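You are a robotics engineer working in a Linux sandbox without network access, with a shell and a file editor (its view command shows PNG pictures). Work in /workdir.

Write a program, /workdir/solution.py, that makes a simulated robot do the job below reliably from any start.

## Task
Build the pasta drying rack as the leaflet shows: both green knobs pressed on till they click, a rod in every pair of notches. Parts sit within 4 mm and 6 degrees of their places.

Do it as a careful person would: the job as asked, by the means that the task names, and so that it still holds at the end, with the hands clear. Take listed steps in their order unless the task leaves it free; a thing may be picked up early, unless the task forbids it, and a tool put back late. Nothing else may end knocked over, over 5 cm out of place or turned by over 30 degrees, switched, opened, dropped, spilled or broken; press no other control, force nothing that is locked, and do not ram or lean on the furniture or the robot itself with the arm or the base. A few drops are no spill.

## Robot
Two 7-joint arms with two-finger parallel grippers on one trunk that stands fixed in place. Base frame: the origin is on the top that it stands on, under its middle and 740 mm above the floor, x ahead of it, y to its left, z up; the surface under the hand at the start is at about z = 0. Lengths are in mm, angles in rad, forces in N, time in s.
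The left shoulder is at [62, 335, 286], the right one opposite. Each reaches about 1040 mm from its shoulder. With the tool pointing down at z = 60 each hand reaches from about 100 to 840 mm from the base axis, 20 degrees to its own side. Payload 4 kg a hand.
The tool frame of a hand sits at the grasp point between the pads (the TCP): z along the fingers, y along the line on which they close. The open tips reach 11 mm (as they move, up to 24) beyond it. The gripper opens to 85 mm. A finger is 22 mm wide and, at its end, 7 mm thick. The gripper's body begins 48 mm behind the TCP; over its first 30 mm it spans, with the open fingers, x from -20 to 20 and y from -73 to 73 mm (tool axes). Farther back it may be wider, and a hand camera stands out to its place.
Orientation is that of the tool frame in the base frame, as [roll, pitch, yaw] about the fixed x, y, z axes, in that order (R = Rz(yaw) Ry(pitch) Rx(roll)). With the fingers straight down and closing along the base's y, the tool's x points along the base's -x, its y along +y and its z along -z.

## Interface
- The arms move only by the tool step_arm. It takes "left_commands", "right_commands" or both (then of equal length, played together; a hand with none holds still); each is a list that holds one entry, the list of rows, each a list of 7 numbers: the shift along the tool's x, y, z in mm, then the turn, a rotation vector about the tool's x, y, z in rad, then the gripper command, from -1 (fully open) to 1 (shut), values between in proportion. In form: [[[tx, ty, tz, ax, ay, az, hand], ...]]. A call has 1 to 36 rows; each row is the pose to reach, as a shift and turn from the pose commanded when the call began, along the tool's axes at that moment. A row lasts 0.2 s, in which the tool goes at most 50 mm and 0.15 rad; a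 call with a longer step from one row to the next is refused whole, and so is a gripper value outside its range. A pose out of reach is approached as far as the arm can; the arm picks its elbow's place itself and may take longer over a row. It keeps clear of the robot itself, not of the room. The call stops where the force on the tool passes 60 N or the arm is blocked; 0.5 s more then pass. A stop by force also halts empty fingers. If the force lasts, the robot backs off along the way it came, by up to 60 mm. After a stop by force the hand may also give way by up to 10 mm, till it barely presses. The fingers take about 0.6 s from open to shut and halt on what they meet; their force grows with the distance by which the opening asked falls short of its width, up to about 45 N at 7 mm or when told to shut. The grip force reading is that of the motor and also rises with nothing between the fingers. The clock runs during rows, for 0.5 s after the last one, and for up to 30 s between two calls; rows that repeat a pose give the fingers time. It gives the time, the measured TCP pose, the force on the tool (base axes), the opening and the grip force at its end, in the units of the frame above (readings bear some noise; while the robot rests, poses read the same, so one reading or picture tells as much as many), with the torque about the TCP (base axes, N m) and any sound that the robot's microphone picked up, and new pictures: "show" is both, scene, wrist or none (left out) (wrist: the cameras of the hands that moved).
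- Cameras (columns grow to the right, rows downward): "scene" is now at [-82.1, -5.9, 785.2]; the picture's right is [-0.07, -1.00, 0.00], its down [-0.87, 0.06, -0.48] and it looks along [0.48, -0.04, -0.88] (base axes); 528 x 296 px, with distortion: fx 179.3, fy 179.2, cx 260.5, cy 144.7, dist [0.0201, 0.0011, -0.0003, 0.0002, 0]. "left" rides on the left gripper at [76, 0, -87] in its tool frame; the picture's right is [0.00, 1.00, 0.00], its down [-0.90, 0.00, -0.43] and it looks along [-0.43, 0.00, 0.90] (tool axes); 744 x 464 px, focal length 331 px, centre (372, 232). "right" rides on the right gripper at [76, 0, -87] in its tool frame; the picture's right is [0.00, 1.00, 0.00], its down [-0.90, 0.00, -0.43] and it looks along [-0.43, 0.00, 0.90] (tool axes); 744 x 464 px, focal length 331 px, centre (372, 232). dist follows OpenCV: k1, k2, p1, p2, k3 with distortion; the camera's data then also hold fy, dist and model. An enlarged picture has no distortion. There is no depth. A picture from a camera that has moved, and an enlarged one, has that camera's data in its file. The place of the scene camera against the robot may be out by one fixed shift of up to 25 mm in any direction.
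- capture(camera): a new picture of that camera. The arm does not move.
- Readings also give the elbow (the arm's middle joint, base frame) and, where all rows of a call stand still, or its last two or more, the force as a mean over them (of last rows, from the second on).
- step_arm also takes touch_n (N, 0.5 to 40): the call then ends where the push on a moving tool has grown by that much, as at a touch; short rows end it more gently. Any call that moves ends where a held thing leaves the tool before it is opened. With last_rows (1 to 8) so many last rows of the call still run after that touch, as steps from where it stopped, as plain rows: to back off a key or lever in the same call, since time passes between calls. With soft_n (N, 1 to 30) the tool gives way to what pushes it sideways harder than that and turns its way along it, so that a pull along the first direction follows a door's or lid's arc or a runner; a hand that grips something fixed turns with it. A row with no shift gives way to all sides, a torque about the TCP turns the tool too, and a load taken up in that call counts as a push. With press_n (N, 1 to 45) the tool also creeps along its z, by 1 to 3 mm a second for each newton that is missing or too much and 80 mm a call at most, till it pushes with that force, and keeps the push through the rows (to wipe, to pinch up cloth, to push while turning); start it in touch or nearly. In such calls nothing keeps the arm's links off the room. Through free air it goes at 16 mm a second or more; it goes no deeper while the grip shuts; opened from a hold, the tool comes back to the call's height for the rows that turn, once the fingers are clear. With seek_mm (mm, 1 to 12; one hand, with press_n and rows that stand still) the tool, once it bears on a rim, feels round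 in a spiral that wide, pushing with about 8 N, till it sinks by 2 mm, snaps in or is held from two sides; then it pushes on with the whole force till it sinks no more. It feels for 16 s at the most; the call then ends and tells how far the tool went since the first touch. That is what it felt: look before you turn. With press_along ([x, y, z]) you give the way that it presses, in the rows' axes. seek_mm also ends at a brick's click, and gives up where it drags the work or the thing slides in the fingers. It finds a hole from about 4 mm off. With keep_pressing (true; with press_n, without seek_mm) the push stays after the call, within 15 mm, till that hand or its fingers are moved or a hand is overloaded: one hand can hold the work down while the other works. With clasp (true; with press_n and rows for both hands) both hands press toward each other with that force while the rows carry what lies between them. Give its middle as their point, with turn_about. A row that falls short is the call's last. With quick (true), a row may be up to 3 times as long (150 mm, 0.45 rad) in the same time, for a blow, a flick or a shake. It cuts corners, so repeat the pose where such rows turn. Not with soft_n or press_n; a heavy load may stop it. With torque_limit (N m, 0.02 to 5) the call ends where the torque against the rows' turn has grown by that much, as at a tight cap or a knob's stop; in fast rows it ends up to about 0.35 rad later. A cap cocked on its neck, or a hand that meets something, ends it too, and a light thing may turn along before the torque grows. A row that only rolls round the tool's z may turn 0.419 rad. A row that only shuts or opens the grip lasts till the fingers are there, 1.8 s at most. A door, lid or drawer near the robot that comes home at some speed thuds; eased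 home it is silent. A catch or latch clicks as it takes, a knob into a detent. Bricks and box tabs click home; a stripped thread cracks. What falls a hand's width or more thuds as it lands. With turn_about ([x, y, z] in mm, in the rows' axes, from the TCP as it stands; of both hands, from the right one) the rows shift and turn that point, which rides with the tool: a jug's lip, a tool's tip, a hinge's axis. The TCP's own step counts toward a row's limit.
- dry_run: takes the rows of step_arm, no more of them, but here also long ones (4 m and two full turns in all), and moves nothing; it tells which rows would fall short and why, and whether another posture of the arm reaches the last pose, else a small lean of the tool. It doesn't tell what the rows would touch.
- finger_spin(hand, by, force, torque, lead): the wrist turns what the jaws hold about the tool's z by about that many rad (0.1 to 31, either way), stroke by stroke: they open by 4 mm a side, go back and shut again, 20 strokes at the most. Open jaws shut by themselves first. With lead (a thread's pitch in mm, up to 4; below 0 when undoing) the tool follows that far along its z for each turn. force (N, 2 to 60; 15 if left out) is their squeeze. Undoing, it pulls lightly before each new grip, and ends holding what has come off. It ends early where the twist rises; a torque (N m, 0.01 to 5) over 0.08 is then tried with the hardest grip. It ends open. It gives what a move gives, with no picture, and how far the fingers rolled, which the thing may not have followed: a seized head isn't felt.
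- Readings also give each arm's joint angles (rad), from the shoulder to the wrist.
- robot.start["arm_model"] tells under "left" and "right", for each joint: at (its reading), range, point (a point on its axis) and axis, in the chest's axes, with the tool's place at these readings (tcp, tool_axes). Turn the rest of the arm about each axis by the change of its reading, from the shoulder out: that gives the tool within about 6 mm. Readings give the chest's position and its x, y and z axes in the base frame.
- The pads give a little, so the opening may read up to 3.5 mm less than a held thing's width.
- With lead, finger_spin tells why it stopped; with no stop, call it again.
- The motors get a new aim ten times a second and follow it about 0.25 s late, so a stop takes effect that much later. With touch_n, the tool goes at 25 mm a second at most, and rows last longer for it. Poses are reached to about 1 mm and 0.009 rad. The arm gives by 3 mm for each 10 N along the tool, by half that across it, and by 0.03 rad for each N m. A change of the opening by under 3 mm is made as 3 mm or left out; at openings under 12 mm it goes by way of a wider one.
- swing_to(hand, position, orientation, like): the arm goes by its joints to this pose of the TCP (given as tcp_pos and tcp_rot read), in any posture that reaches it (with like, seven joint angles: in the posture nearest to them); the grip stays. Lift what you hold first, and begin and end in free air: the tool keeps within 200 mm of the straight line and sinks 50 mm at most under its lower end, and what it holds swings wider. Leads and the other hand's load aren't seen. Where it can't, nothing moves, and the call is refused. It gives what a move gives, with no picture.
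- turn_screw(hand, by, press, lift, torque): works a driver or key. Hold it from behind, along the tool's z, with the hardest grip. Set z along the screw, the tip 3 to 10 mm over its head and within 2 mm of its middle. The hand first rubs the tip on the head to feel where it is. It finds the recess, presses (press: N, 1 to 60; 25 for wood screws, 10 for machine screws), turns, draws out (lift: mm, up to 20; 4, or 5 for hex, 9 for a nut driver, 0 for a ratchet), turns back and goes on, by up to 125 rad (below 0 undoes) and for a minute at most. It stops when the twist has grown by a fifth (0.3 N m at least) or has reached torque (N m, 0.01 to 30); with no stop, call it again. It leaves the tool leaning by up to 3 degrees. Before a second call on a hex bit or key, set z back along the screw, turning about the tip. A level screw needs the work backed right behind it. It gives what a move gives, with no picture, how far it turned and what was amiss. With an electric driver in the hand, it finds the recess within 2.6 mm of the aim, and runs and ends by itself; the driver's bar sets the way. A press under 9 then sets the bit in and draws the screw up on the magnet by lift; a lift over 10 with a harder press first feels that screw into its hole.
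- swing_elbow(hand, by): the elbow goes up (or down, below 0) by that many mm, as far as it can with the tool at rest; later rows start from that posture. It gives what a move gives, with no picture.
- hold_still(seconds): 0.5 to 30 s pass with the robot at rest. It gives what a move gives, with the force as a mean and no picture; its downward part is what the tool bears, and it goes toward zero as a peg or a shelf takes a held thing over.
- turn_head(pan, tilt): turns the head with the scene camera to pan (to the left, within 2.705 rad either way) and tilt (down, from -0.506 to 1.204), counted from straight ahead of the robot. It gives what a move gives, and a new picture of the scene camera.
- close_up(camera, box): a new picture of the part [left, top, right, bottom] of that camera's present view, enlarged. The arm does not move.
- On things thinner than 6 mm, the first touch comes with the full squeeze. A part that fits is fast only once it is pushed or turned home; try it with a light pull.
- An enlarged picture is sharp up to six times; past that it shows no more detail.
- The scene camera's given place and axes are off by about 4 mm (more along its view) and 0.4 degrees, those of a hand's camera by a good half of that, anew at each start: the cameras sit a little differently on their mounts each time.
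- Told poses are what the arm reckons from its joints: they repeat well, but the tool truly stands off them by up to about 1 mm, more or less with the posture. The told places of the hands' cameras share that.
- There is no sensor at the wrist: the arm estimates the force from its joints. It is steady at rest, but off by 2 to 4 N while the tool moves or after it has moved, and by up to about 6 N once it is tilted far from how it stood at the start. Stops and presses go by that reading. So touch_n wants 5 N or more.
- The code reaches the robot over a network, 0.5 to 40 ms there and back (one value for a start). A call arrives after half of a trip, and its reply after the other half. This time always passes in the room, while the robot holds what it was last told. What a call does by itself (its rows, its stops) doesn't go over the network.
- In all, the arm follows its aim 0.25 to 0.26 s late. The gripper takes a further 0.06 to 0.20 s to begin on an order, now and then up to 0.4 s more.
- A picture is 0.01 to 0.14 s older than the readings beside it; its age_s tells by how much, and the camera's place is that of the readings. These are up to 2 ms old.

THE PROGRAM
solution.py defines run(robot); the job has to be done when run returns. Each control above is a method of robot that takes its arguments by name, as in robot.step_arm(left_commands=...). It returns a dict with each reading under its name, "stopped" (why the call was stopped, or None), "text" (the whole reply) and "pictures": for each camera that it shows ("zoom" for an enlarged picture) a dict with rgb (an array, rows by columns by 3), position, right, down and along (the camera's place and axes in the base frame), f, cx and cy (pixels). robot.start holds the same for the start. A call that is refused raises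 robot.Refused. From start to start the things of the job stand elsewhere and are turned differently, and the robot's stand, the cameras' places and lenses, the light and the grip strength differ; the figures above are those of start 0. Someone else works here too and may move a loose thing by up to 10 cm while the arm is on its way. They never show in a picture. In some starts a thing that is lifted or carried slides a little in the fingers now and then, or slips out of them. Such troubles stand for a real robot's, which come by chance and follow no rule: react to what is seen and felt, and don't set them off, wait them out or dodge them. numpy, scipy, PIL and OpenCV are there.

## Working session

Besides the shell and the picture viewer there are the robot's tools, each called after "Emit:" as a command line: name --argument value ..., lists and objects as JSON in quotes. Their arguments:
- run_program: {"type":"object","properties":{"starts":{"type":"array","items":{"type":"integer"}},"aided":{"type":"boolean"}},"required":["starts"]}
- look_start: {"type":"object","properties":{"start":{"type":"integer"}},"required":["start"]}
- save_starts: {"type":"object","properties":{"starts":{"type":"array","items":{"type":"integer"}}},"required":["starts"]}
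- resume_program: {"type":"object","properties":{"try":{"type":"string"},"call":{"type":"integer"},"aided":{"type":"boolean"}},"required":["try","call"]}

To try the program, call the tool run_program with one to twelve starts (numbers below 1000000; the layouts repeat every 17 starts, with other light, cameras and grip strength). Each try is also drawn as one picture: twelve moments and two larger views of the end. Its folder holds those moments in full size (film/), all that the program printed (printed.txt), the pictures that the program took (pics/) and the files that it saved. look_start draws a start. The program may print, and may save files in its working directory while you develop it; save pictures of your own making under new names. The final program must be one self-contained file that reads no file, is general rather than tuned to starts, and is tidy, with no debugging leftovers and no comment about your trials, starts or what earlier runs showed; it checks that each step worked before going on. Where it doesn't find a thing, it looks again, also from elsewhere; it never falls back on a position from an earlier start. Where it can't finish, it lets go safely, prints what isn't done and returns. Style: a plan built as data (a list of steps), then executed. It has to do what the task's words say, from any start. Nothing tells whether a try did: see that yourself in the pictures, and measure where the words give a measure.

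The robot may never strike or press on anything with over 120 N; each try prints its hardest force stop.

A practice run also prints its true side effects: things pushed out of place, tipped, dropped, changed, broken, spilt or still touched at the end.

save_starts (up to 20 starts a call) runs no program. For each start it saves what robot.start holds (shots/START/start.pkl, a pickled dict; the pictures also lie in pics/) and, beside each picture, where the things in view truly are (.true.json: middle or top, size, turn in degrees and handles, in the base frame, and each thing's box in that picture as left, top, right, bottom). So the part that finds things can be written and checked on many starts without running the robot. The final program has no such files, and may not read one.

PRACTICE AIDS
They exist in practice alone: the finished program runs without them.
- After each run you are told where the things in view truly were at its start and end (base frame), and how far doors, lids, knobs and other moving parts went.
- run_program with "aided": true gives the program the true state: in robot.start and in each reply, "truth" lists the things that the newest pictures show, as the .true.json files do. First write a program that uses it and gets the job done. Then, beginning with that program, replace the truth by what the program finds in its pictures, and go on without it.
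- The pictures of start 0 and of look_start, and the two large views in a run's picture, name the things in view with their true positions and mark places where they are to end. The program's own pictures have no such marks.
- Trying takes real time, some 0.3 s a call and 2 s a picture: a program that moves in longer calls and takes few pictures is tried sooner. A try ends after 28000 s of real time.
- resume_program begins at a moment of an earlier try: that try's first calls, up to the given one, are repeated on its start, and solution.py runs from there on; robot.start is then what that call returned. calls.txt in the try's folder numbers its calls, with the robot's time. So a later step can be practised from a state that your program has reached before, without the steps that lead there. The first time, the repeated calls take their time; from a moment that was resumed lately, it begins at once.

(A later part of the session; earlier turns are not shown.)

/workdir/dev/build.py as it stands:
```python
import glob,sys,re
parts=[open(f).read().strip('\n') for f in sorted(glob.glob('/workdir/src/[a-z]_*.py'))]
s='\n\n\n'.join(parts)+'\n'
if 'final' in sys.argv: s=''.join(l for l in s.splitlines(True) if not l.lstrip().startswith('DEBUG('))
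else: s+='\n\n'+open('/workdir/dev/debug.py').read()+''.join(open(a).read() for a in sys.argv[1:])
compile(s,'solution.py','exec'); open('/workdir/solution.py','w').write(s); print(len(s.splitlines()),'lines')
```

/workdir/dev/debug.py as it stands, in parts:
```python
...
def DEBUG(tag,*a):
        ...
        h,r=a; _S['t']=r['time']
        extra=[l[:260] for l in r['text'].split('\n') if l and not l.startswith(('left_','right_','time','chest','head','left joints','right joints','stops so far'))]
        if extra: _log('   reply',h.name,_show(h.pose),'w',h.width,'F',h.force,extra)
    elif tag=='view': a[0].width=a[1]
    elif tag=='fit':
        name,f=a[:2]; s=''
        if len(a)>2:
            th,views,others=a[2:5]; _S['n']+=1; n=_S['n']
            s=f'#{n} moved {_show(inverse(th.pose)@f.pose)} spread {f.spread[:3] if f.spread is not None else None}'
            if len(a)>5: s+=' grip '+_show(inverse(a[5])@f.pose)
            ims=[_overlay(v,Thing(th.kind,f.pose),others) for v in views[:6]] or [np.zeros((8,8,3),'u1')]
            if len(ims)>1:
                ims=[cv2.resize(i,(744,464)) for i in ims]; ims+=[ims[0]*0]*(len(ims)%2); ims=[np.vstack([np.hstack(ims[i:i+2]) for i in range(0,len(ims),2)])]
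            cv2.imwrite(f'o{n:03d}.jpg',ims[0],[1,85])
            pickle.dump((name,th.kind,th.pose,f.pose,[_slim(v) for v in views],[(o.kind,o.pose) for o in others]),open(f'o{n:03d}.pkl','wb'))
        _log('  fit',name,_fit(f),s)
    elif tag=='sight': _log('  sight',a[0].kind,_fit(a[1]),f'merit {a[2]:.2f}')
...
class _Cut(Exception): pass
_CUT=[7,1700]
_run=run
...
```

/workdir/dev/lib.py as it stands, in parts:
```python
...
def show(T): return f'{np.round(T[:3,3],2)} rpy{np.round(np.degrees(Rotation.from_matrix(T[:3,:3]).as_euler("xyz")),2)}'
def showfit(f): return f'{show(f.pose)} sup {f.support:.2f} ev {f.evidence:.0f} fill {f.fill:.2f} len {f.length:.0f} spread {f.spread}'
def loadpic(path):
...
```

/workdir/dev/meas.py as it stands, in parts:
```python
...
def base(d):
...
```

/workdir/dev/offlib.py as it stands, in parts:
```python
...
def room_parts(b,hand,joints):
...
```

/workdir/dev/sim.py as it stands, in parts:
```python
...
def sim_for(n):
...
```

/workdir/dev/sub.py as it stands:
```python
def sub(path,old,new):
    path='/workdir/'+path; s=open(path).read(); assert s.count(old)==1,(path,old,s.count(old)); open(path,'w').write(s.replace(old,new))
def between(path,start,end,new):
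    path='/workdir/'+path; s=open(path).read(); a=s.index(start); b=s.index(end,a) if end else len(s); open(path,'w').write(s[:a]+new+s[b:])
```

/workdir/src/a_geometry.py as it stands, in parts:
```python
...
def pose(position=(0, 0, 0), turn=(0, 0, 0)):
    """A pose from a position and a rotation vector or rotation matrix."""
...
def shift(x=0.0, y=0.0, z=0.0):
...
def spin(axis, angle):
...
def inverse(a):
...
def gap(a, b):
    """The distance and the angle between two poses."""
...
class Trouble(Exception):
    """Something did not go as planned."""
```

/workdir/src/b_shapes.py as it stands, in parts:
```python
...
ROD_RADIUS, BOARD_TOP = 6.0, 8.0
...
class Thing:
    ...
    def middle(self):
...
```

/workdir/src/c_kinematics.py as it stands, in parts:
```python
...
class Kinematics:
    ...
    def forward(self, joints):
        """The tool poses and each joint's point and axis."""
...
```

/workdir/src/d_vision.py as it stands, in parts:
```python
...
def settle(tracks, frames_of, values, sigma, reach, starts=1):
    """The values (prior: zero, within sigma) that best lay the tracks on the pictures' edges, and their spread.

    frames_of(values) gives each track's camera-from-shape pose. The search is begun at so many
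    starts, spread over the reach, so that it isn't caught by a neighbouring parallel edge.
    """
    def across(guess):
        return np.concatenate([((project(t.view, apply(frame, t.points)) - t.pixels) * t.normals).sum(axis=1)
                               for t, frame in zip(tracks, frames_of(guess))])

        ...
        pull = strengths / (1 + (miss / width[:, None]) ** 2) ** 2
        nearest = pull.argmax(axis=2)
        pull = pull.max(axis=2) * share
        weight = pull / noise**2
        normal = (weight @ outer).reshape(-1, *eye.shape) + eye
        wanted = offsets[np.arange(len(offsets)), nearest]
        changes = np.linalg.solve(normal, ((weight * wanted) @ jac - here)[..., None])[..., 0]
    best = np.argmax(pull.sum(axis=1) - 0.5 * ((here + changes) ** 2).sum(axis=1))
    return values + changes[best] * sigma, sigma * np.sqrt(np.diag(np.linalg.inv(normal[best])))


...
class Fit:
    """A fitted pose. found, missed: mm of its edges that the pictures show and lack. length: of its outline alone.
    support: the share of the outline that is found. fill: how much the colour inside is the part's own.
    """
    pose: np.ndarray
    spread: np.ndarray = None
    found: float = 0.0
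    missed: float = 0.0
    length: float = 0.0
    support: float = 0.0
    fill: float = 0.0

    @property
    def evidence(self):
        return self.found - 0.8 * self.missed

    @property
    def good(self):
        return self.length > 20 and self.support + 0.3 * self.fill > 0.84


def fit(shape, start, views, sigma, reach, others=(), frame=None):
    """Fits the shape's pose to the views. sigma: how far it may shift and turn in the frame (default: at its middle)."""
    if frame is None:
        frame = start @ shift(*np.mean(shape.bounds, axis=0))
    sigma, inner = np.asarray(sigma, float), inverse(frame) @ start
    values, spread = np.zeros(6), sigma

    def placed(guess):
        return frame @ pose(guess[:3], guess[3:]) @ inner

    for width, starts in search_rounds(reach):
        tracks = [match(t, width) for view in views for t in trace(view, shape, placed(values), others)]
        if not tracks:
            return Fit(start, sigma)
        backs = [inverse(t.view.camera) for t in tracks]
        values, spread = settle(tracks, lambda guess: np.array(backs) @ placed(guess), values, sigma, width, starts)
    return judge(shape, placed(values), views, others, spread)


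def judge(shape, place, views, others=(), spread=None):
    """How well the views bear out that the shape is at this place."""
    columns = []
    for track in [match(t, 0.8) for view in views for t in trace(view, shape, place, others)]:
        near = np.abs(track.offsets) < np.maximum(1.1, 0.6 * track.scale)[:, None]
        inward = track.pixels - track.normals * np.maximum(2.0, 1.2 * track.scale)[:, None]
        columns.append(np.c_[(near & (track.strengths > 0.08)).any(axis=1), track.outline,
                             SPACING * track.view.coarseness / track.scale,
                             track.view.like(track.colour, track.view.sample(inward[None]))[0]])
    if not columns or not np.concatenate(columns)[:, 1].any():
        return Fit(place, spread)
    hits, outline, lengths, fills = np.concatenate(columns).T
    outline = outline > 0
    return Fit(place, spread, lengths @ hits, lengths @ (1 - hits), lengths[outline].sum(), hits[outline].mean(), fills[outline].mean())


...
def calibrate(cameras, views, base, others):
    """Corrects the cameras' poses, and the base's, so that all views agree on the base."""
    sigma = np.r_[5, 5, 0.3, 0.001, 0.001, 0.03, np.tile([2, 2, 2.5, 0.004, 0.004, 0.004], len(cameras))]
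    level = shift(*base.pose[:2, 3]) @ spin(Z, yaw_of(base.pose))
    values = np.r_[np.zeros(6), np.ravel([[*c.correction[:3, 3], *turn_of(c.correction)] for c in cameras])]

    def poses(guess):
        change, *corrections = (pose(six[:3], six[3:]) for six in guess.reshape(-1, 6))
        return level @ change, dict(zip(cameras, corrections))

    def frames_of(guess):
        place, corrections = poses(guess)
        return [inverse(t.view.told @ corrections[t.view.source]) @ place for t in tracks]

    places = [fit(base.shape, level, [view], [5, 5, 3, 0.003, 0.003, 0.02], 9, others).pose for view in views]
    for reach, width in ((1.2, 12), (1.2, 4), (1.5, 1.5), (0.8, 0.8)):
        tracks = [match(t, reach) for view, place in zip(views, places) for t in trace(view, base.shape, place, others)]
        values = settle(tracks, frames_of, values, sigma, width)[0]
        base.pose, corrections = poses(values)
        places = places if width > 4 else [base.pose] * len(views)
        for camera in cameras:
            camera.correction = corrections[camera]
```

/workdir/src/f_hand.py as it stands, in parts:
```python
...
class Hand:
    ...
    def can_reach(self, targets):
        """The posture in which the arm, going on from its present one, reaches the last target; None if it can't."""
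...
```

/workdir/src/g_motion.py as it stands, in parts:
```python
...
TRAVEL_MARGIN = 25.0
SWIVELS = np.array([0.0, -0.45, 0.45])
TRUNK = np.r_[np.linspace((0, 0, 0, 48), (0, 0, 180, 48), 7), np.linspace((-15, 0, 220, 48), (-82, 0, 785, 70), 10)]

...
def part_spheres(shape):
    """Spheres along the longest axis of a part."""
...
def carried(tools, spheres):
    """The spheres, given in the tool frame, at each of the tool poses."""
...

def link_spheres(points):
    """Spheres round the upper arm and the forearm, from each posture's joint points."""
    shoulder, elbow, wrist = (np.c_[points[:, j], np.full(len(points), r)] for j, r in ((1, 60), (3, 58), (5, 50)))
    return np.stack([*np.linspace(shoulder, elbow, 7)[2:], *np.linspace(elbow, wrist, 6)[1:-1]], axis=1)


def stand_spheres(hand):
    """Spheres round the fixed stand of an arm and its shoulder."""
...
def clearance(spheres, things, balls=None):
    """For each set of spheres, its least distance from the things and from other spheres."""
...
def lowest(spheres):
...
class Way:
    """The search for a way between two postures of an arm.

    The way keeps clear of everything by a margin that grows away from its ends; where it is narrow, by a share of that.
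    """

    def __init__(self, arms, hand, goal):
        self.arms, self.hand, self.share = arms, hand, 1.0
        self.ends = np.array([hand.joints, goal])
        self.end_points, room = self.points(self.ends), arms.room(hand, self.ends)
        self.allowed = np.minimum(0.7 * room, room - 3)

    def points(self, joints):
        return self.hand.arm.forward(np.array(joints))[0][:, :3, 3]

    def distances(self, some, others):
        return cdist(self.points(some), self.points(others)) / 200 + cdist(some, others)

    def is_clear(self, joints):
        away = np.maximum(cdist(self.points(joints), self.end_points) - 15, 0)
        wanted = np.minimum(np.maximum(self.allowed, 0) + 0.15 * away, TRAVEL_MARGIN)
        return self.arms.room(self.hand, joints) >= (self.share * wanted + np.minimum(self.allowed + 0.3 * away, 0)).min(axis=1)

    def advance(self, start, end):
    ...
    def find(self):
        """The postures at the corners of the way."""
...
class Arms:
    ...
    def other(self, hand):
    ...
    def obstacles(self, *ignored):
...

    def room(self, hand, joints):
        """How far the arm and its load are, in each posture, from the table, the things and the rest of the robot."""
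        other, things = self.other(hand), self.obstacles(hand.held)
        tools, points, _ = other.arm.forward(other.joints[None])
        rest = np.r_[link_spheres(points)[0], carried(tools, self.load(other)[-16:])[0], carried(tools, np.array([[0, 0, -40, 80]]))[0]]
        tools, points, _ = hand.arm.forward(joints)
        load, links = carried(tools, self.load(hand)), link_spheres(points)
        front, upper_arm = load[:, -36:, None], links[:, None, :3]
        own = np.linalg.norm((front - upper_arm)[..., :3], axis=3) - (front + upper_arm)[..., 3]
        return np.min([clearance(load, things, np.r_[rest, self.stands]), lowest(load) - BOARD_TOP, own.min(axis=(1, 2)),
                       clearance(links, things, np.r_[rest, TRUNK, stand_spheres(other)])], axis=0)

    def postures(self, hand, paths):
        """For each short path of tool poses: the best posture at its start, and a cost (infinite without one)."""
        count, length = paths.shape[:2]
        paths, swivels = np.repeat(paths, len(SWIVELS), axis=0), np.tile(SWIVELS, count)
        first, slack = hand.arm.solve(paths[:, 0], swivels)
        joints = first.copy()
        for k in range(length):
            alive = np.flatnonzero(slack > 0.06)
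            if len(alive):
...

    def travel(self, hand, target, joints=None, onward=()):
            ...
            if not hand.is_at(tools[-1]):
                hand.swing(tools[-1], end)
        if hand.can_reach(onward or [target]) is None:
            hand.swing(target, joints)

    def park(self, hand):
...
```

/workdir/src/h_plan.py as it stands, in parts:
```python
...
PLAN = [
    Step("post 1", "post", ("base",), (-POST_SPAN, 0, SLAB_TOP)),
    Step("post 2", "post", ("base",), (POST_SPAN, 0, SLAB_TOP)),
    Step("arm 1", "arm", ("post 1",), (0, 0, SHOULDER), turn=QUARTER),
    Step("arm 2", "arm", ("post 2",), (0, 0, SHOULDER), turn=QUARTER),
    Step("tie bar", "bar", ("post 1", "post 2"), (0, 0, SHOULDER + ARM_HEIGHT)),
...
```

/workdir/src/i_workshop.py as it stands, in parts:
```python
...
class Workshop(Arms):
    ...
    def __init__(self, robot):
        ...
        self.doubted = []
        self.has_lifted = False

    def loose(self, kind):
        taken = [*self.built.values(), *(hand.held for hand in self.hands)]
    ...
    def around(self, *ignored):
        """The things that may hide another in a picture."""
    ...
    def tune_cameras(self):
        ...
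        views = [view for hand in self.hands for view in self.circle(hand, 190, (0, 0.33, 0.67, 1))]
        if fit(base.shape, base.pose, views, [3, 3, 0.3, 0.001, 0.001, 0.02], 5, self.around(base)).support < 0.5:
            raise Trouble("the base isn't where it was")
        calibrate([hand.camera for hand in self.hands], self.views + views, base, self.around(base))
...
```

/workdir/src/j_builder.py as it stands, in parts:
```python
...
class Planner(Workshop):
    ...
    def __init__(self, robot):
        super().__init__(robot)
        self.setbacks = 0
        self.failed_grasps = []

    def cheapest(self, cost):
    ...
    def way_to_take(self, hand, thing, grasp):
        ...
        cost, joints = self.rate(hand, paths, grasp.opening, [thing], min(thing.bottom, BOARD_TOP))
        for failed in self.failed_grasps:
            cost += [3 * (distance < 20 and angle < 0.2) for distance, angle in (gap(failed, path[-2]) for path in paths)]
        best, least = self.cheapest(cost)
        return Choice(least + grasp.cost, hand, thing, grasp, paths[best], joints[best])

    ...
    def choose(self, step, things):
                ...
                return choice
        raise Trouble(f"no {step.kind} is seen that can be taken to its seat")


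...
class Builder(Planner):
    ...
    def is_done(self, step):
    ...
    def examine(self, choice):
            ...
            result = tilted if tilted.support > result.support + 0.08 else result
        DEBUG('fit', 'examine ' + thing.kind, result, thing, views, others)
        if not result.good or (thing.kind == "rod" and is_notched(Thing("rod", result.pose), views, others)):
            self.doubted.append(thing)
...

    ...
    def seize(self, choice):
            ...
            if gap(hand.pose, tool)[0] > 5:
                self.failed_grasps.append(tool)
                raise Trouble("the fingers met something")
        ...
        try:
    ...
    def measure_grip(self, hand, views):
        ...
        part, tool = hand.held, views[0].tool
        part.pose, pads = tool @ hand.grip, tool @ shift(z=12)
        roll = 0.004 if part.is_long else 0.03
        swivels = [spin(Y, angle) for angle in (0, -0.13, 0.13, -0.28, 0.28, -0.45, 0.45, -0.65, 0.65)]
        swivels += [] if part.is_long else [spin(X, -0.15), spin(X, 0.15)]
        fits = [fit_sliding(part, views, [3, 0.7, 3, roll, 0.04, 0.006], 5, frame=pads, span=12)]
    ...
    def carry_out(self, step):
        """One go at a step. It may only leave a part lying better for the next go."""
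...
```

```bash
cd /workdir && cat dev/nominal.py dev/sim.py dev/mc.sh; wc dev/*.py
```

```text
_a=__import__('sys').argv; __name__='x'
exec(open('/workdir/dev/sim.py').read())
ROUNDS=[]
_find=Way.find
def find(self):
    t0=time.time()
    try: return _find(self)
    finally:
        if self.share<1 or self.allowed.min()<-3 or time.time()-t0>2: ROUNDS.append((self.arms.stepname,self.hand.name[0],self.share,self.allowed.round().tolist(),round(time.time()-t0,1)))
Way.find=find
for seed in range(int(_a[1]),int(_a[2])):
    n=seed%17; r=np.random.default_rng(seed); b=sim_for(n); b.random=r; t0=time.time(); ROUNDS.clear(); errs=[]
    if seed>=17:
        for th in [t for t in b.things if t.kind in HANDLING]: th.pose=shift(*r.normal(0,[1.5,1.5,1]))@th.pose
    for step in PLAN:
        b.stepname=step.name
        for go in range(6):
            try: b.carry_out(step)
            except Trouble as e:
                errs.append(step.name+': '+str(e)); b.setbacks+=1; b.back_off()
                for h in b.hands:
                    with suppress(Trouble): b.park(h)
            if b.is_done(step): b.setbacks=0; break
        else: errs.append('FAIL '+step.name); break
    print(seed,'layout',n,f'{time.time()-t0:.0f}s',errs,ROUNDS,flush=True)
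# kinematic stand-in for the robot: no vision, no contact
exec(open('/workdir/dev/offlib.py').read())
def _set(h,q):
    T=h.arm.forward(q[None])[0][0]; r=h.readings
    r[h.name+'_joint angles']=q.tolist(); r[h.name+'_tcp_pos']=T[:3,3].tolist(); r[h.name+'_tcp_rot']=Rotation.from_matrix(T[:3,:3]).as_euler('xyz').tolist()
def _call(h,control,**a):
    q=h.joints
    if control=='step_arm':
        for row in a[h.name+'_commands'][0]:
            j,ok=h.arm.polish((h.aim@pose(row[:3],row[3:6]))[None],q[None],rounds=5)
            if not ok[0] or min((j[0]-h.arm.low).min(),(h.arm.high-j[0]).min())<0: break
            q=j[0]
        h.readings[h.name+'_width']=max(h.opening,getattr(h,'simw',0) if h.opening==0 else 0)
    if control=='swing_to':
        q=h.arm.polish(pose(a['position'],Rotation.from_euler('xyz',a['orientation']).as_matrix())[None],np.array([a['like']]),rounds=10)[0][0]
    _set(h,q); return {'text':'','stopped':None}
Hand.call=_call
class Sim(Builder):
    def look(self,*a,**k): return []
    def examine(self,choice):
        self.park(self.other(choice.hand)); choice.hand.opening=choice.grasp.opening; choice.hand.simw=choice.grasp.width
        for k in (0,1): self.travel(choice.hand,choice.path[k],None if k else choice.joints,list(choice.path[k+1:]))
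        self.story.append(f'{choice.hand.name[0]}:{choice.grasp.point[0]:.0f},{choice.grasp.point[1]:.0f},{choice.grasp.lean:.2f}')
    def measure_grip(self,hand,views): hand.held.pose=hand.pose@hand.grip
    def measure_mates(self,*a): pass
    def press_home(self,hand,step): self.clicked.add(step.name)
    def confirm(self,hand,step,part): part.pose=step.goal(self.built); self.built[step.name]=part
def sim_for(n):
    o=builder_for(n); o.__class__=Sim; o.story=[]; o.views=[]
    for h in o.hands:
        T=tool_down((130,670*h.side,400),0.6*h.side); _set(h,o.postures(h,T[None,None])[0][0]); h.aim=h.pose; h.opening=24
    return o
import copy
_L={}
def scene(seed,kinds):
    r=np.random.default_rng(seed); n=int(r.integers(17))
    if n not in _L: _L[n]=sim_for(n)
    b=copy.deepcopy(_L[n]); kind=kinds[seed%len(kinds)]
    ks=[i for i,s in enumerate(PLAN) if s.kind==kind]; advance(b,ks[-1]); step=PLAN[ks[-1]]
    th=b.loose(kind)[0]; rests=[x for x in RESTS if x.kind==kind and x.odds>0.5]
    if kind=='post': rests=rests[1:]
    rest=rests[r.integers(len(rests))]; by=b.built['base'].pose[1,3]
    while True:
        th.pose=rest.placed(r.uniform(90,545),by+r.uniform(-330,330),0,r.uniform(-np.pi,np.pi))
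        sp=carried(th.pose[None],part_spheres(th.shape))
        if clearance(sp,b.obstacles(th),b.stands)[0]>-2 and sp[0,:,0].min()>-20 and sp[0,:,0].max()<545: break
    return b,step,th,n,RESTS.index(rest)
def trial(seed,kinds):
    b,step,th,n,ri=scene(seed,kinds); t0=time.time(); start=th.middle.round().astype(int).tolist(); hd=np.degrees(th.heading); errs=0
    for go in range(8):
        try: b.carry_out(step)
        except Trouble as e:
            b.story.append('!'+str(e)); b.setbacks+=1; errs+=1; b.back_off()
            for h in b.hands:
                with suppress(Trouble): b.park(h)
            if errs>=3 or 'can be taken' in str(e): break
        if b.is_done(step): break
    print('OK  ' if b.is_done(step) else 'FAIL',seed,step.kind,'rest',ri,'layout',n,start,f'{hd:.0f} {time.time()-t0:.0f}s',' '.join(b.story),flush=True)
def lean_scene(seed,kinds):
    """a long part with its foot on the table, leaning on the rack"""
    r=np.random.default_rng(seed); n=int(r.integers(17))
    if n not in _L: _L[n]=sim_for(n)
    b=copy.deepcopy(_L[n]); kind=kinds[seed%len(kinds)]
    ks=[i for i,s in enumerate(PLAN) if s.kind==kind]; k=ks[r.integers(len(ks))]; advance(b,k); step=PLAN[k]
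    th=b.loose(kind)[0]; rests=[x for x in RESTS if x.kind==kind and x.size[0]>100]; rest=rests[r.integers(len(rests))]
    base=b.built['base']; L=rest.size[0]
    while True:
        foot=np.r_[base.pose[:2,3]+r.uniform(-260,260,2),rest.size[2]/2]; hd=r.uniform(-np.pi,np.pi)
        if not 60<foot[0]<545: continue
        def at(el):
            ax=np.array([np.cos(hd)*np.cos(el),np.sin(hd)*np.cos(el),np.sin(el)])
            return frame_along(foot+ax*L/2,ax)@rest.placed(0,0,-rest.size[2]/2,flip)
        flip=rest.headings[r.integers(len(rest.headings))]
        for el in np.arange(1.45,0,-0.02):
            th.pose=at(el); sp=carried(th.pose[None],part_spheres(th.shape))
            if clearance(sp,list(b.built.values()))[0]<-1.5: break
        if 0.08<el<1.35 and clearance(sp,[o for o in b.obstacles(th) if o not in b.built.values()],b.stands)[0]>0: break
    if len(b.loose(kind))>1:
        for o in b.loose(kind)[1:]: b.things.remove(o)
    return b,step,th,n,f'{RESTS.index(rest)} el {np.degrees(el):.0f}'
if os.environ.get('LEAN'): scene=lean_scene
if __name__=='__main__':
    kinds=sys.argv[1].split(',')
    for seed in (range(int(sys.argv[2]),int(sys.argv[3])) if sys.argv[2]!='s' else map(int,sys.argv[3:])): trial(seed,kinds)
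#!/bin/bash
# mc.sh kinds from to
export OMP_NUM_THREADS=1 OPENBLAS_NUM_THREADS=1; m=$((($2+$3)/2))
timeout 560 python3 /workdir/dev/sim.py $1 $2 $m > /tmp/s1.out 2>&1 &
timeout 560 python3 /workdir/dev/sim.py $1 $m $3 > /tmp/s2.out 2>&1; wait
cat /tmp/s1.out /tmp/s2.out | awk '{print $1,$3}' | sort | uniq -c; grep -h "FAIL\|!\|Error" /tmp/s1.out /tmp/s2.out | cut -c1-220
   39   115  2144 dev/base.py
    6    29   450 dev/build.py
   34   117  2178 dev/colours.py
   59   298  4395 dev/debug.py
   32    99  1615 dev/drops.py
   40    89  2725 dev/exp1.py
   45   108  2891 dev/exp2.py
   64   136  4073 dev/exp3.py
   87   209  6242 dev/exp4.py
   13    43   680 dev/exp5.py
   39   105  2927 dev/exp6.py
   37   111  2489 dev/exp7.py
   21    55  1059 dev/exp8.py
   29   117  1786 dev/exp_common.py
    7    20   402 dev/k1.py
   27    92  1788 dev/k2.py
   27   105  1660 dev/k3.py
   36   187  2570 dev/lib.py
  113   350  6934 dev/meas.py
   11    39   583 dev/mont.py
   25    81  1161 dev/nominal.py
   14    68  1145 dev/off1.py
   17    69  1285 dev/off2.py
   10    29   485 dev/off3.py
   89   349  5601 dev/offlib.py
   12    67   888 dev/picsat.py
    9    44  1024 dev/r1.py
    9    20   754 dev/r2.py
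    8    25   671 dev/r3.py
   25   131  1642 dev/resurvey.py
   84   309  4974 dev/sim.py
   12    40   546 dev/sim2.py
    4    18   329 dev/sim3.py
    4    18   334 dev/sub.py
    9    27   481 dev/t1.py
    8    40   667 dev/t2.py
   18    45  1212 dev/t3.py
   23    48  1285 dev/t4.py
    5    10   337 dev/t5.py
   18    97  1249 dev/t6.py
    8    37   518 dev/t7.py
    6    26   423 dev/t8.py
   12    29   796 dev/t9.py
 1195  4051 77398 total
```

```bash
cd /workdir && cat > /tmp/ed1.py <<'EOF'
exec(open('/workdir/dev/sub.py').read())
# spread is unused
sub('src/d_vision.py','that best lay the tracks on the pictures\' edges, and their spread.','that best lay the tracks on the pictures\' edges.')
sub('src/d_vision.py','    return values + changes[best] * sigma, sigma * np.sqrt(np.diag(np.linalg.inv(normal[best])))','    return values + changes[best] * sigma')
sub('src/d_vision.py','    spread: np.ndarray = None\n','')
sub('src/d_vision.py','''    sigma, inner = np.asarray(sigma, float), inverse(frame) @ start
    values, spread = np.zeros(6), sigma
''','''    values, sigma, inner = np.zeros(6), np.asarray(sigma, float), inverse(frame) @ start
''')
sub('src/d_vision.py','return Fit(start, sigma)','return Fit(start)')
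sub('src/d_vision.py','values, spread = settle(','values = settle(')
sub('src/d_vision.py','views, others, spread)\n','views, others)\n')
sub('src/d_vision.py','def judge(shape, place, views, others=(), spread=None):','def judge(shape, place, views, others=()):')
sub('src/d_vision.py','return Fit(place, spread)\n','return Fit(place)\n')
sub('src/d_vision.py','return Fit(place, spread, lengths','return Fit(place, lengths')
sub('src/d_vision.py','values, sigma, width)[0]','values, sigma, width)')
sub('dev/debug.py'," spread {f.spread[:3] if f.spread is not None else None}","")
sub('dev/lib.py'," spread {f.spread}","")
# room for a rod to swing down
sub('src/g_motion.py','SWIVELS = np.array([0.0, -0.45, 0.45])\n','ELBOW_SWINGS = np.array([0.0, -0.45, 0.45])\nPADS = shift(z=12)\n')
sub('src/g_motion.py','paths, swivels = np.repeat(paths, len(SWIVELS), axis=0), np.tile(SWIVELS, count)','paths, swivels = np.repeat(paths, len(ELBOW_SWINGS), axis=0), np.tile(ELBOW_SWINGS, count)')
sub('src/g_motion.py','''def link_spheres(points):''','''def hanging_spheres(hand):
    """Spheres, in the tool frame, over where the held part would pass if its longer end sank."""
    angles = -np.sign(hand.grip[0, 3]) * np.linspace(0, 1.2, 8)
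    grips = np.array([PADS @ spin(Y, angle) @ inverse(PADS) @ hand.grip for angle in angles])
    return carried(grips, part_spheres(hand.held.shape)).reshape(-1, 4)


def link_spheres(points):''')
sub('src/g_motion.py','''    The way keeps clear of everything by a margin that grows away from its ends; where it is narrow, by a share of that.
    """
''','''    The way keeps clear of everything by a margin that grows away from its ends; where it is narrow, by a share of that.
    A round rod can swivel between the pads, so it isn't carried low over tall things, except those that are under it at an end.
    """
''')
sub('src/g_motion.py','''        self.allowed = np.minimum(0.7 * room, room - 3)

    def points(self, joints):
        return self.hand.arm.forward(np.array(joints))[0][:, :3, 3]
''','''        self.allowed = np.minimum(0.7 * room, room - 3)
        others = arms.obstacles(hand.held) if hand.held and hand.held.kind == "rod" else []
        self.tall = [thing for thing in others if thing.middle[2] > 70 and self.can_hang(self.ends, [thing]).all()]

    def points(self, joints):
        return self.hand.arm.forward(np.array(joints))[0][:, :3, 3]

    def can_hang(self, joints, things):
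        return clearance(carried(self.hand.arm.forward(joints)[0], hanging_spheres(self.hand)), things) > 5
''')
sub('src/g_motion.py','''        return self.arms.room(self.hand, joints) >= (self.share * wanted + np.minimum(self.allowed + 0.3 * away, 0)).min(axis=1)
''','''        clear = self.arms.room(self.hand, joints) >= (self.share * wanted + np.minimum(self.allowed + 0.3 * away, 0)).min(axis=1)
        return clear & self.can_hang(joints, self.tall) if self.tall and self.share > 0.7 else clear
''')
sub('src/g_motion.py','''                hand.swing(tools[-1], end)
        if hand.can_reach(onward or [target]) is None:
            hand.swing(target, joints)
''','''                self.swing(hand, tools[-1], end)
        if hand.can_reach(onward or [target]) is None:
            self.swing(hand, target, joints)

    def swing(self, hand, target, joints):
        """Takes the arm by its joints, along a free way, into this posture at the target."""
        route = Way(self, hand, joints).find()
        DEBUG('route', hand, route)
        for tool, posture in zip([*hand.arm.forward(route)[0][1:-1], target], route[1:]):
            hand.swing(tool, posture)
''')
sub('src/j_builder.py','part.pose, pads = tool @ hand.grip, tool @ shift(z=12)','part.pose, pads = tool @ hand.grip, tool @ PADS')
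sub('src/j_builder.py','''        swivels = [spin(Y, angle) for angle in (0, -0.13, 0.13, -0.28, 0.28, -0.45, 0.45, -0.65, 0.65)]
''','''        angles = (0.13, 0.28, 0.45, 0.65) + (0.85, 1.05, 1.25) * (part.kind == "rod")
        swivels = [np.eye(4)] + [spin(Y, side * angle) for angle in angles for side in (-1, 1)]
''')
# grasps that met something
sub('src/j_builder.py','''        for failed in self.failed_grasps:
            cost += [3 * (distance < 20 and angle < 0.2) for distance, angle in (gap(failed, path[-2]) for path in paths)]
''','''        for blocked in self.blocked_grasps:
            changes = inverse(blocked) @ paths[:, -2]
            cost[(np.linalg.norm(changes[:, :3, 3], axis=1) < 30) & (np.abs(changes[:, 1, 1]) > 0.95)] = np.inf
''')
sub('src/j_builder.py','''        self.setbacks = 0
        self.failed_grasps = []
''','''        self.blocked_grasps = []
''')
sub('src/j_builder.py','self.failed_grasps.append(tool)','self.blocked_grasps.append(tool)')
sub('src/j_builder.py','''        raise Trouble(f"no {step.kind} is seen that can be taken to its seat")''','''        self.blocked_grasps = []
        raise Trouble(f"no {step.kind} is seen that can be taken to its seat")''')
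sub('src/i_workshop.py','''        self.has_lifted = False
''','''        self.has_lifted = False
        self.setbacks = 0
''')
sub('src/i_workshop.py','''        if fit(base.shape, base.pose, views, [3, 3, 0.3, 0.001, 0.001, 0.02], 5, self.around(base)).support < 0.5:
''','''        result = fit(base.shape, base.pose, views, [3, 3, 0.3, 0.001, 0.001, 0.02], 5, self.around(base))
        if result.support < max(0.5 - 0.07 * self.setbacks, 0.3):
''')
sub('dev/debug.py','_CUT=[7,1700]','_CUT=[12,2600]')
EOF
python3 /tmp/ed1.py && python3 dev/build.py && grep -n "SWIVELS\|failed_grasps" -r src dev | grep -v "\.pyc"; cat dev/offlib.py | head -50
```

```text
2284 lines
# offline: survey -> things, cached
exec(open('/workdir/dev/lib.py').read())
def DEBUG(*a): pass
class Mock:
    Refused=RuntimeError
def builder_for(n,cache=True):
    d=glob.glob(f'/workdir/runs/01[567]_start{n}')[0]
    out,start=pickle.load(open(d+'/survey.pkl','rb'))
    r=Mock(); r.start=pickle.load(open(f'/workdir/shots/{n}/start.pkl','rb'))
    b=Builder(r)
    H={h.name:h for h in b.hands}
    for name,p,w,tb,q,oq in out: b.views.append(View(p,w,H[name].camera))
    f=f'/workdir/dev/cache_{n}.pkl'
    if cache and os.path.exists(f):
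        things,cams=pickle.load(open(f,'rb'))
        b.things=[Thing(k,p) for k,p in things]; b.built={'base':[t for t in b.things if t.kind=='base'][0]}
        for h,c in zip(b.hands,cams): h.camera.correction=c
    else:
        assert b.find_base(); b.find_fixtures(); b.find_rack(); b.find_loose(False)
        pickle.dump(([(t.kind,t.pose) for t in b.things],[h.camera.correction for h in b.hands]),open(f,'wb'))
    return b
def why(b,hand,paths,opening,ignored):
    for p in paths:
        sp=carried(p,hand_spheres(opening)); r={t.kind+str(t.middle.round()):clearance(sp,[t]).round(1).tolist() for t in b.obstacles(*ignored) if clearance(sp,[t]).min()<14}
        print('    room',r,'stands',clearance(sp,[],b.stands).min().round(),'low',lowest(sp).min().round(1),'slack',[hand.arm.solve(p,np.zeros(len(p)))[1].round(2).tolist()],b.postures(hand,p[None])[1])
def advance(b,k):
    for step in PLAN[:k]:
        t=min(b.loose(step.kind),key=lambda t:-t.pose[2,2]); t.pose=step.goal(b.built); b.built[step.name]=t
def from_state(run,name):
    s=pickle.load(open(f'/workdir/runs/{run}/{name}','rb')); n=int(run.split('start')[1])%17
    r=Mock(); r.start=pickle.load(open(f'/workdir/shots/{n}/start.pkl','rb')); r.start.update(s['readings'])
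    b=Builder(r); b.things=[Thing(k,p) for k,p in s['things']]; b.built={k:b.things[i] for k,i in s['built'].items()}
    for h,(t,c) in zip(b.hands,s['cams']): h.camera.table,h.camera.correction=t,c
    for h,hs in zip(b.hands,s.get('hands',[])):
        h.opening=hs['opening']
        if hs['held'] is not None: h.held,h.grip,h.grasp=b.things[hs['held']],hs['grip'],Grasp(**hs['grasp']) if isinstance(hs['grasp'],dict) else None
    return b
def put(h,T,q):
    j,ok=h.arm.polish(T[None],np.array([q]),rounds=20); assert ok[0]
    h.readings[h.name+'_joint angles']=j[0].tolist(); h.readings[h.name+'_tcp_pos']=T[:3,3].tolist(); h.readings[h.name+'_tcp_rot']=Rotation.from_matrix(T[:3,:3]).as_euler('xyz').tolist(); h.aim=T
def rpy(p,a): return pose(p,Rotation.from_euler('xyz',a,degrees=True).as_matrix())
def room_parts(b,hand,joints):
    other, things = b.other(hand), b.obstacles(hand.held)
    tools, points, _ = hand.arm.forward(joints)
    load, links = carried(tools, b.load(hand)), link_spheres(points)
    out={'stands':clearance(load,[],b.stands),'low':lowest(load)-8,'linkstand':clearance(links,[],np.r_[TRUNK,stand_spheres(other)])}
    for t in things:
        for nm,sp in (('load',load),('link',links)):
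            c=clearance(sp,[t])
            if c.min()<30: out[nm+' '+t.kind+str(t.middle.round())]=c
```

```bash
cd /workdir && export OMP_NUM_THREADS=1 OPENBLAS_NUM_THREADS=1; (timeout 570 python3 dev/nominal.py 0 9 > /tmp/n1.out 2>&1 &) ; timeout 570 python3 dev/nominal.py 9 17 > /tmp/n2.out 2>&1; sleep 20; cat /tmp/n1.out /tmp/n2.out | cut -c1-600
```

```text
0 layout 0 38s [] []
1 layout 1 44s [] [('rod 2', 'r', 1.0, [65.0, 9.0], 2.6), ('rod 4', 'r', 1.0, [49.0, 85.0], 7.1), ('rod 6', 'r', 1.0, [60.0, 37.0], 7.9)]
2 layout 2 38s [] [('rod 4', 'l', 1.0, [29.0, 35.0], 2.2), ('rod 6', 'l', 1.0, [14.0, 21.0], 3.2)]
3 layout 3 41s [] [('rod 2', 'l', 1.0, [48.0, 15.0], 5.7), ('rod 4', 'l', 1.0, [50.0, 35.0], 4.6)]
4 layout 4 46s [] [('rod 1', 'r', 1.0, [47.0, 15.0], 4.3), ('rod 5', 'l', 1.0, [35.0, 35.0], 12.4)]
5 layout 5 33s [] [('rod 6', 'l', 1.0, [14.0, 35.0], 3.4)]
6 layout 6 57s [] [('knob 2', 'r', 1.0, [151.0, 25.0], 2.8), ('rod 1', 'r', 1.0, [49.0, 15.0], 8.3), ('rod 2', 'l', 1.0, [46.0, 15.0], 3.9), ('rod 4', 'l', 1.0, [47.0, 35.0], 5.9), ('rod 5', 'l', 1.0, [48.0, 31.0], 5.5), ('rod 6', 'l', 1.0, [-13.0, -52.0], 0.0), ('rod 6', 'l', 1.0, [-52.0, -52.0], 0.0), ('rod 6', 'l', 1.0, [-52.0, 35.0], 5.4)]
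7 layout 7 34s [] [('rod 4', 'l', 1.0, [49.0, 35.0], 2.7), ('rod 5', 'l', 1.0, [50.0, 35.0], 5.5)]
8 layout 8 47s [] [('rod 1', 'r', 1.0, [49.0, 15.0], 3.8), ('rod 4', 'l', 1.0, [44.0, 24.0], 8.8), ('rod 6', 'l', 1.0, [12.0, 29.0], 2.0)]
9 layout 9 51s [] [('rod 3', 'l', 1.0, [48.0, 33.0], 4.6), ('rod 4', 'l', 1.0, [21.0, 35.0], 5.2), ('rod 6', 'l', 1.0, [4.0, 19.0], 8.5)]
10 layout 10 67s [] [('knob 2', 'r', 1.0, [-4.0, 130.0], 0.0), ('rod 4', 'l', 0.8, [43.0, 32.0], 22.3), ('rod 5', 'l', 1.0, [19.0, 24.0], 7.2)]
11 layout 11 51s [] [('rod 2', 'r', 1.0, [49.0, 15.0], 4.5), ('rod 4', 'r', 1.0, [52.0, 35.0], 9.0), ('rod 6', 'r', 1.0, [50.0, 35.0], 8.1)]
12 layout 12 35s [] [('rod 1', 'r', 1.0, [35.0, 15.0], 2.1), ('rod 6', 'l', 1.0, [20.0, 37.0], 6.1)]
13 layout 13 27s [] [('rod 1', 'r', 1.0, [49.0, 15.0], 2.1)]
14 layout 14 64s [] [('rod 1', 'r', 1.0, [50.0, 15.0], 5.0), ('rod 2', 'r', 1.0, [48.0, 15.0], 9.9), ('rod 3', 'r', 1.0, [48.0, 11.0], 2.6), ('rod 4', 'r', 1.0, [54.0, 22.0], 8.1), ('rod 5', 'r', 1.0, [51.0, 63.0], 4.4), ('rod 6', 'l', 1.0, [19.0, 37.0], 7.4)]
15 layout 15 57s [] [('rod 2', 'r', 1.0, [52.0, 15.0], 3.4), ('rod 4', 'r', 1.0, [53.0, 30.0], 3.1), ('rod 5', 'l', 1.0, [27.0, 20.0], 6.6), ('rod 6', 'l', 1.0, [23.0, 37.0], 8.1)]
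16 layout 16 34s [] [('arm 1', 'l', 1.0, [28.0, -9.0], 0.0), ('rod 2', 'l', 1.0, [48.0, 33.0], 2.5), ('rod 4', 'l', 1.0, [57.0, 25.0], 3.4), ('rod 6', 'l', 1.0, [39.0, 38.0], 2.4)]
```

```bash
cd /workdir && export OMP_NUM_THREADS=1 OPENBLAS_NUM_THREADS=1; sed -n 50,89p dev/offlib.py; cat > /tmp/q1.py <<'EOF'
_a=__import__('sys').argv; __name__='x'
exec(open('/workdir/dev/sim.py').read())
_init=Way.__init__
def init(self,arms,hand,goal):
    _init(self,arms,hand,goal)
    if self.allowed.min()<-3:
        print(arms.stepname,hand.name,'ends',self.end_points.round().tolist(),'q',self.ends.round(2).tolist(),'other',arms.other(hand).pose[:3,3].round())
        print('   ',{k:v.round().tolist() for k,v in room_parts(arms,hand,self.ends).items()}, arms.room(hand,self.ends).round())
Way.__init__=init
for seed in map(int,_a[1:]):
    n=seed%17; r=np.random.default_rng(seed); b=sim_for(n); b.random=r
    for step in PLAN:
        b.stepname=step.name
        for go in range(6):
            b.carry_out(step)
            if b.is_done(step): break
EOF
python3 /tmp/q1.py 6 > /tmp/q1.out 2>&1 & python3 /tmp/q1.py 10 16; wait; cat /tmp/q1.out
```

```text
            if c.min()<30: out[nm+' '+t.kind+str(t.middle.round())]=c
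    for k,v in out.items(): print('     ',k,v.round(0))
    print('      room',b.room(hand,joints).round(0))
def run_views(run,n0,n1,b):
    """non-zoom hand views between picture numbers"""
    d=f'/workdir/runs/{run}'; vs=[]
    for f in sorted(glob.glob(d+'/pics/*.json')):
        n,name=os.path.basename(f)[:-5].split('_')
        if name in HANDS and n0<=int(n)<=n1: vs.append(View(loadpic(f[:-5]+'.png'),24.5,b.hands[HANDS.index(name)].camera))
    return vs
from picsat import pics_between
def views_at(run,t0,t1,b):
    return [View(loadpic(f),24.5,b.hands[HANDS.index(f.split('_')[-1][:-4])].camera) for f in pics_between(run,t0,t1)]
def set_bare(b): b.bare=cv2.erode(cv2.blur(Overview(b.views).slice("table", 0), (5, 5)), np.ones((25, 25)))
_bf=builder_for
def builder_for(n,cache=True):
    b=_bf(n,cache); set_bare(b); return b
def last_state(run,t):
    fs=sorted(glob.glob(f'/workdir/runs/{run}/state_*.pkl')); return [os.path.basename(f) for f in fs if int(f[-8:-4])<=t][-1]
def state(run,t):
    b=from_state(run,last_state(run,t))
    n=int(run.split('start')[1])%17; b.bare=_bf(n).views and None
    o=_bf(n); set_bare(o); b.bare=o.bare
    return b
def explain(b,thing,step=None):
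    print('THING',thing.kind,show(thing.pose),'middle',thing.middle.round(1))
    H=HANDLING[thing.kind]
    for gi,g in enumerate(H.grasps+H.shifts):
        tools=[thing.pose@tw@g.tool for tw in H.symmetries]
        paths=np.array([way_in(t,thing.kind,a) for t in tools for a in (-50,50) if t[2,2]<-0.5 and abs(t[2,1])<0.55])
        if not len(paths): continue
        sp=carried(paths.reshape(-1,4,4),hand_spheres(g.opening))
        rooms={t.kind+str(t.middle.round().astype(int)):clearance(sp,[t]).reshape(len(paths),-1) for t in b.obstacles(thing)}
        rooms['stands']=clearance(sp,[],b.stands).reshape(len(paths),-1)
        rooms['floor']=lowest(sp).reshape(len(paths),-1)-min(thing.bottom,BOARD_TOP)-0.3
        room=np.min([r.min(axis=1) for r in rooms.values()],axis=0); k=room.argmax()
        who=min(rooms,key=lambda n:rooms[n][k].min())
        reach=[float(b.postures(h,paths[room>0.5])[1].min().round(1)) if (room>0.5).any() else None for h in b.hands]
        fitc=[round(b.way_to_fit(h,step,thing,g,inverse(g.tool))[0],1) for h in b.hands] if step and g in H.grasps else ''
        print(f'  {gi:2d} {np.round(g.point,1)} d{g.depth:.1f} lean {g.lean:.2f} n {len(paths)} room {room[k]:.1f} {who} at {rooms[who][k].argmin()} reach {reach} fit {fitc}')
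knob 2 right ends [[138.0, -73.0, 346.0], [130.0, -670.0, 400.0]] q [[1.01, -0.12, -0.58, 1.88, 0.29, 1.38, 1.49], [-1.37, 0.08, 0.0, 1.48, -0.0, 1.58, 0.77]] other [130. 670. 400.]
      stands [ -1. 243.]
      low [312. 369.]
      linkstand [ 50. 240.]
      room [ -1. 186.]
rod 6 left ends [[264.0, -244.0, 142.0], [215.0, -237.0, 132.0]] q [[1.61, 0.99, 0.93, 1.08, -0.73, 1.4, -2.23], [1.73, 0.96, 0.94, 1.2, -0.73, 1.34, -2.26]] other [ 130. -670.  400.]
      stands [81. 52.]
      low [110. 100.]
      linkstand [-10. -49.]
      room [-10. -49.]
Traceback (most recent call last):
  File "/tmp/q1.py", line 15, in <module>
    b.carry_out(step)
    ~~~~~~~~~~~^^^^^^
  File "/workdir/src/j_builder.py", line 368, in carry_out
    choice = self.approach(step, [in_place] if in_place else self.loose(step.kind))
  File "/workdir/src/j_builder.py", line 199, in approach
    self.examine(choice)
    ~~~~~~~~~~~~^^^^^^^^
  File "<string>", line 22, in examine
  File "/workdir/src/g_motion.py", line 243, in travel
    route = Way(self, hand, hand.can_reach([target]) if near else joints).find()
            ~~~^^^^^^^^^^^^^^^^^^^^^^^^^^^^^^^^^^^^^^^^^^^^^^^^^^^^^^^^^^
  File "/tmp/q1.py", line 8, in init
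    print('   ',{k:v.round().tolist() for k,v in room_parts(arms,hand,self.ends).items()}, arms.room(hand,self.ends).round())
                                                 ^^^^^^^^^^^^^^^^^^^^^^^^^^^^^^^^^^^^^
AttributeError: 'NoneType' object has no attribute 'items'Traceback (most recent call last):
  File "/tmp/q1.py", line 15, in <module>
    b.carry_out(step)
    ~~~~~~~~~~~^^^^^^
  File "/workdir/src/j_builder.py", line 368, in carry_out
    choice = self.approach(step, [in_place] if in_place else self.loose(step.kind))
  File "/workdir/src/j_builder.py", line 199, in approach
    self.examine(choice)
    ~~~~~~~~~~~~^^^^^^^^
  File "<string>", line 21, in examine
  File "/workdir/src/g_motion.py", line 267, in park
    self.travel(hand, spot)
    ~~~~~~~~~~~^^^^^^^^^^^^
  File "/workdir/src/g_motion.py", line 243, in travel
    route = Way(self, hand, hand.can_reach([target]) if near else joints).find()
            ~~~^^^^^^^^^^^^^^^^^^^^^^^^^^^^^^^^^^^^^^^^^^^^^^^^^^^^^^^^^^
  File "/tmp/q1.py", line 8, in init
    print('   ',{k:v.round().tolist() for k,v in room_parts(arms,hand,self.ends).items()}, arms.room(hand,self.ends).round())
                                                 ^^^^^^^^^^^^^^^^^^^^^^^^^^^^^^^^^^^^^
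AttributeError: 'NoneType' object has no attribute 'items'
```

```bash
cd /workdir && cat > /tmp/ed2.py <<'EOF'
exec(open('/workdir/dev/sub.py').read())
sub('src/g_motion.py','''        self.end_points, room = self.points(self.ends), arms.room(hand, self.ends)
        self.allowed = np.minimum(0.7 * room, room - 3)
''','''        self.end_points, gaps = self.points(self.ends), arms.gaps(hand, self.ends)
        self.allowed = np.minimum(0.7 * gaps, gaps - 3)
''')
sub('src/g_motion.py','''        away = np.maximum(cdist(self.points(joints), self.end_points) - 15, 0)
        wanted = np.minimum(np.maximum(self.allowed, 0) + 0.15 * away, TRAVEL_MARGIN)
        clear = self.arms.room(self.hand, joints) >= (self.share * wanted + np.minimum(self.allowed + 0.3 * away, 0)).min(axis=1)
''','''        away = np.maximum(cdist(self.points(joints), self.end_points) - 15, 0)[..., None]
        margin = np.minimum(np.maximum(self.allowed, 0) + 0.15 * away, TRAVEL_MARGIN)
        wanted = self.share * margin + np.minimum(self.allowed + 0.3 * away, 0)
        clear = (self.arms.gaps(self.hand, joints) >= wanted.min(axis=1)).all(axis=1)
''')
sub('src/g_motion.py','''    def room(self, hand, joints):
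        """How far the arm and its load are, in each posture, from the table, the things and the rest of the robot."""
''','''    def gaps(self, hand, joints):
        """For each posture, three distances: of the load from the table and from all else, and of the links from all else."""
''')
sub('src/g_motion.py','''        return np.min([clearance(load, things, np.r_[rest, self.stands]), lowest(load) - BOARD_TOP, own.min(axis=(1, 2)),
                       clearance(links, things, np.r_[rest, TRUNK, stand_spheres(other)])], axis=0)
''','''        return np.c_[lowest(load) - BOARD_TOP, np.minimum(clearance(load, things, np.r_[rest, self.stands]), own.min(axis=(1, 2))),
                     clearance(links, things, np.r_[rest, TRUNK, stand_spheres(other)])]

    def room(self, hand, joints):
        return self.gaps(hand, joints).min(axis=1)
''')
sub('dev/nominal.py',"self.allowed.min()<-3 or time.time()-t0>2","self.allowed[:,:2].min()<-3 or time.time()-t0>8")
EOF
python3 /tmp/ed2.py; export OMP_NUM_THREADS=1 OPENBLAS_NUM_THREADS=1; (timeout 570 python3 dev/nominal.py 0 9 > /tmp/n1.out 2>&1 &) ; timeout 570 python3 dev/nominal.py 9 17 > /tmp/n2.out 2>&1; sleep 20; cat /tmp/n1.out /tmp/n2.out | cut -c1-600
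```

```text
0 layout 0 30s [] []
1 layout 1 38s [] []
2 layout 2 33s [] []
3 layout 3 39s [] []
4 layout 4 52s [] [('rod 5', 'l', 1.0, [[64.0, 35.0, 45.0], [202.0, 35.0, 150.0]], 13.4)]
5 layout 5 35s [] []
6 layout 6 64s [] [('rod 1', 'r', 1.0, [[62.0, 49.0, 177.0], [202.0, 15.0, 71.0]], 8.7)]
7 layout 7 36s [] []
8 layout 8 44s [] []
9 layout 9 42s [] []
10 layout 10 57s [] [('knob 2', 'r', 1.0, [[219.0, -4.0, 35.0], [258.0, 152.0, 130.0]], 0.0), ('rod 4', 'l', 0.8, [[64.0, 43.0, 64.0], [202.0, 32.0, 143.0]], 18.5)]
11 layout 11 49s [] [('rod 4', 'r', 1.0, [[61.0, 52.0, 107.0], [202.0, 35.0, 86.0]], 8.8), ('rod 6', 'r', 1.0, [[63.0, 50.0, 132.0], [202.0, 35.0, 71.0]], 9.0)]
12 layout 12 40s [] []
13 layout 13 30s [] []
14 layout 14 70s [] [('rod 2', 'r', 1.0, [[60.0, 48.0, 103.0], [202.0, 15.0, 106.0]], 10.5), ('rod 4', 'r', 1.0, [[65.0, 54.0, 103.0], [205.0, 22.0, 94.0]], 9.2), ('rod 6', 'l', 1.0, [[66.0, 19.0, 41.0], [205.0, 37.0, 107.0]], 8.2)]
15 layout 15 57s [] []
16 layout 16 34s [] [('arm 1', 'l', 1.0, [[207.0, 28.0, 104.0], [191.0, -9.0, 92.0]], 0.0)]
```

```bash
cd /workdir && export OMP_NUM_THREADS=1 OPENBLAS_NUM_THREADS=1; sed -i "s/if self.allowed.min()<-3:/if self.allowed[:,:2].min()<-3:/; s/        print('   ',{k:v.*/        room_parts(arms,hand,self.ends); print(arms.gaps(hand,self.ends).round(), hand.held and hand.held.kind)/" /tmp/q1.py; python3 /tmp/q1.py 16
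```

```text
arm 1 left ends [[225.0, 240.0, 336.0], [158.0, 234.0, 313.0]] q [[-0.41, -0.37, -0.55, 1.99, -0.19, 1.48, 1.4], [-0.36, -0.56, -0.49, 2.13, -0.25, 1.52, 1.43]] other [ 130. -670.  400.]
      stands [65. -6.]
      low [295. 272.]
      linkstand [149. 132.]
      load post[190. 237. 147.] [41. 21.]
      room [41. -6.]
[[295.  41. 149.]
 [272.  -6. 132.]] arm
```

```bash
cd /workdir && bash dev/mc.sh post,arm,bar,knob,rod 0 240
```

```text
      1 FAIL knob
     24 OK arm
     24 OK bar
     23 OK knob
     24 OK post
     23 OK rod
FAIL 128 knob rest 10 layout 12 [126, 27, 12] 151 0s !no knob is seen that can be taken to its seat
```

```bash
cd /workdir && wc -l /tmp/s1.out /tmp/s2.out; tail -3 /tmp/s1.out /tmp/s2.out | cut -c1-200; awk '{for(i=1;i<=NF;i++) if($i ~ /^[0-9]+s$/){t=$i+0; s[$3]+=t; n[$3]++; if(t>m[$3])m[$3]=t}} END{for(k in s) print k,s[k]/n[k],m[k]}' /tmp/s1.out /tmp/s2.out
```

```text
  50 /tmp/s1.out
  69 /tmp/s2.out
 119 total
rod 6.3913 49
arm 12.125 44
knob 7.66667 18
post 6.29167 12
bar 11.3333 54tail: option used in invalid context -- 3
```

```bash
cd /workdir && python3 dev/build.py
```

```text
2288 lines
```

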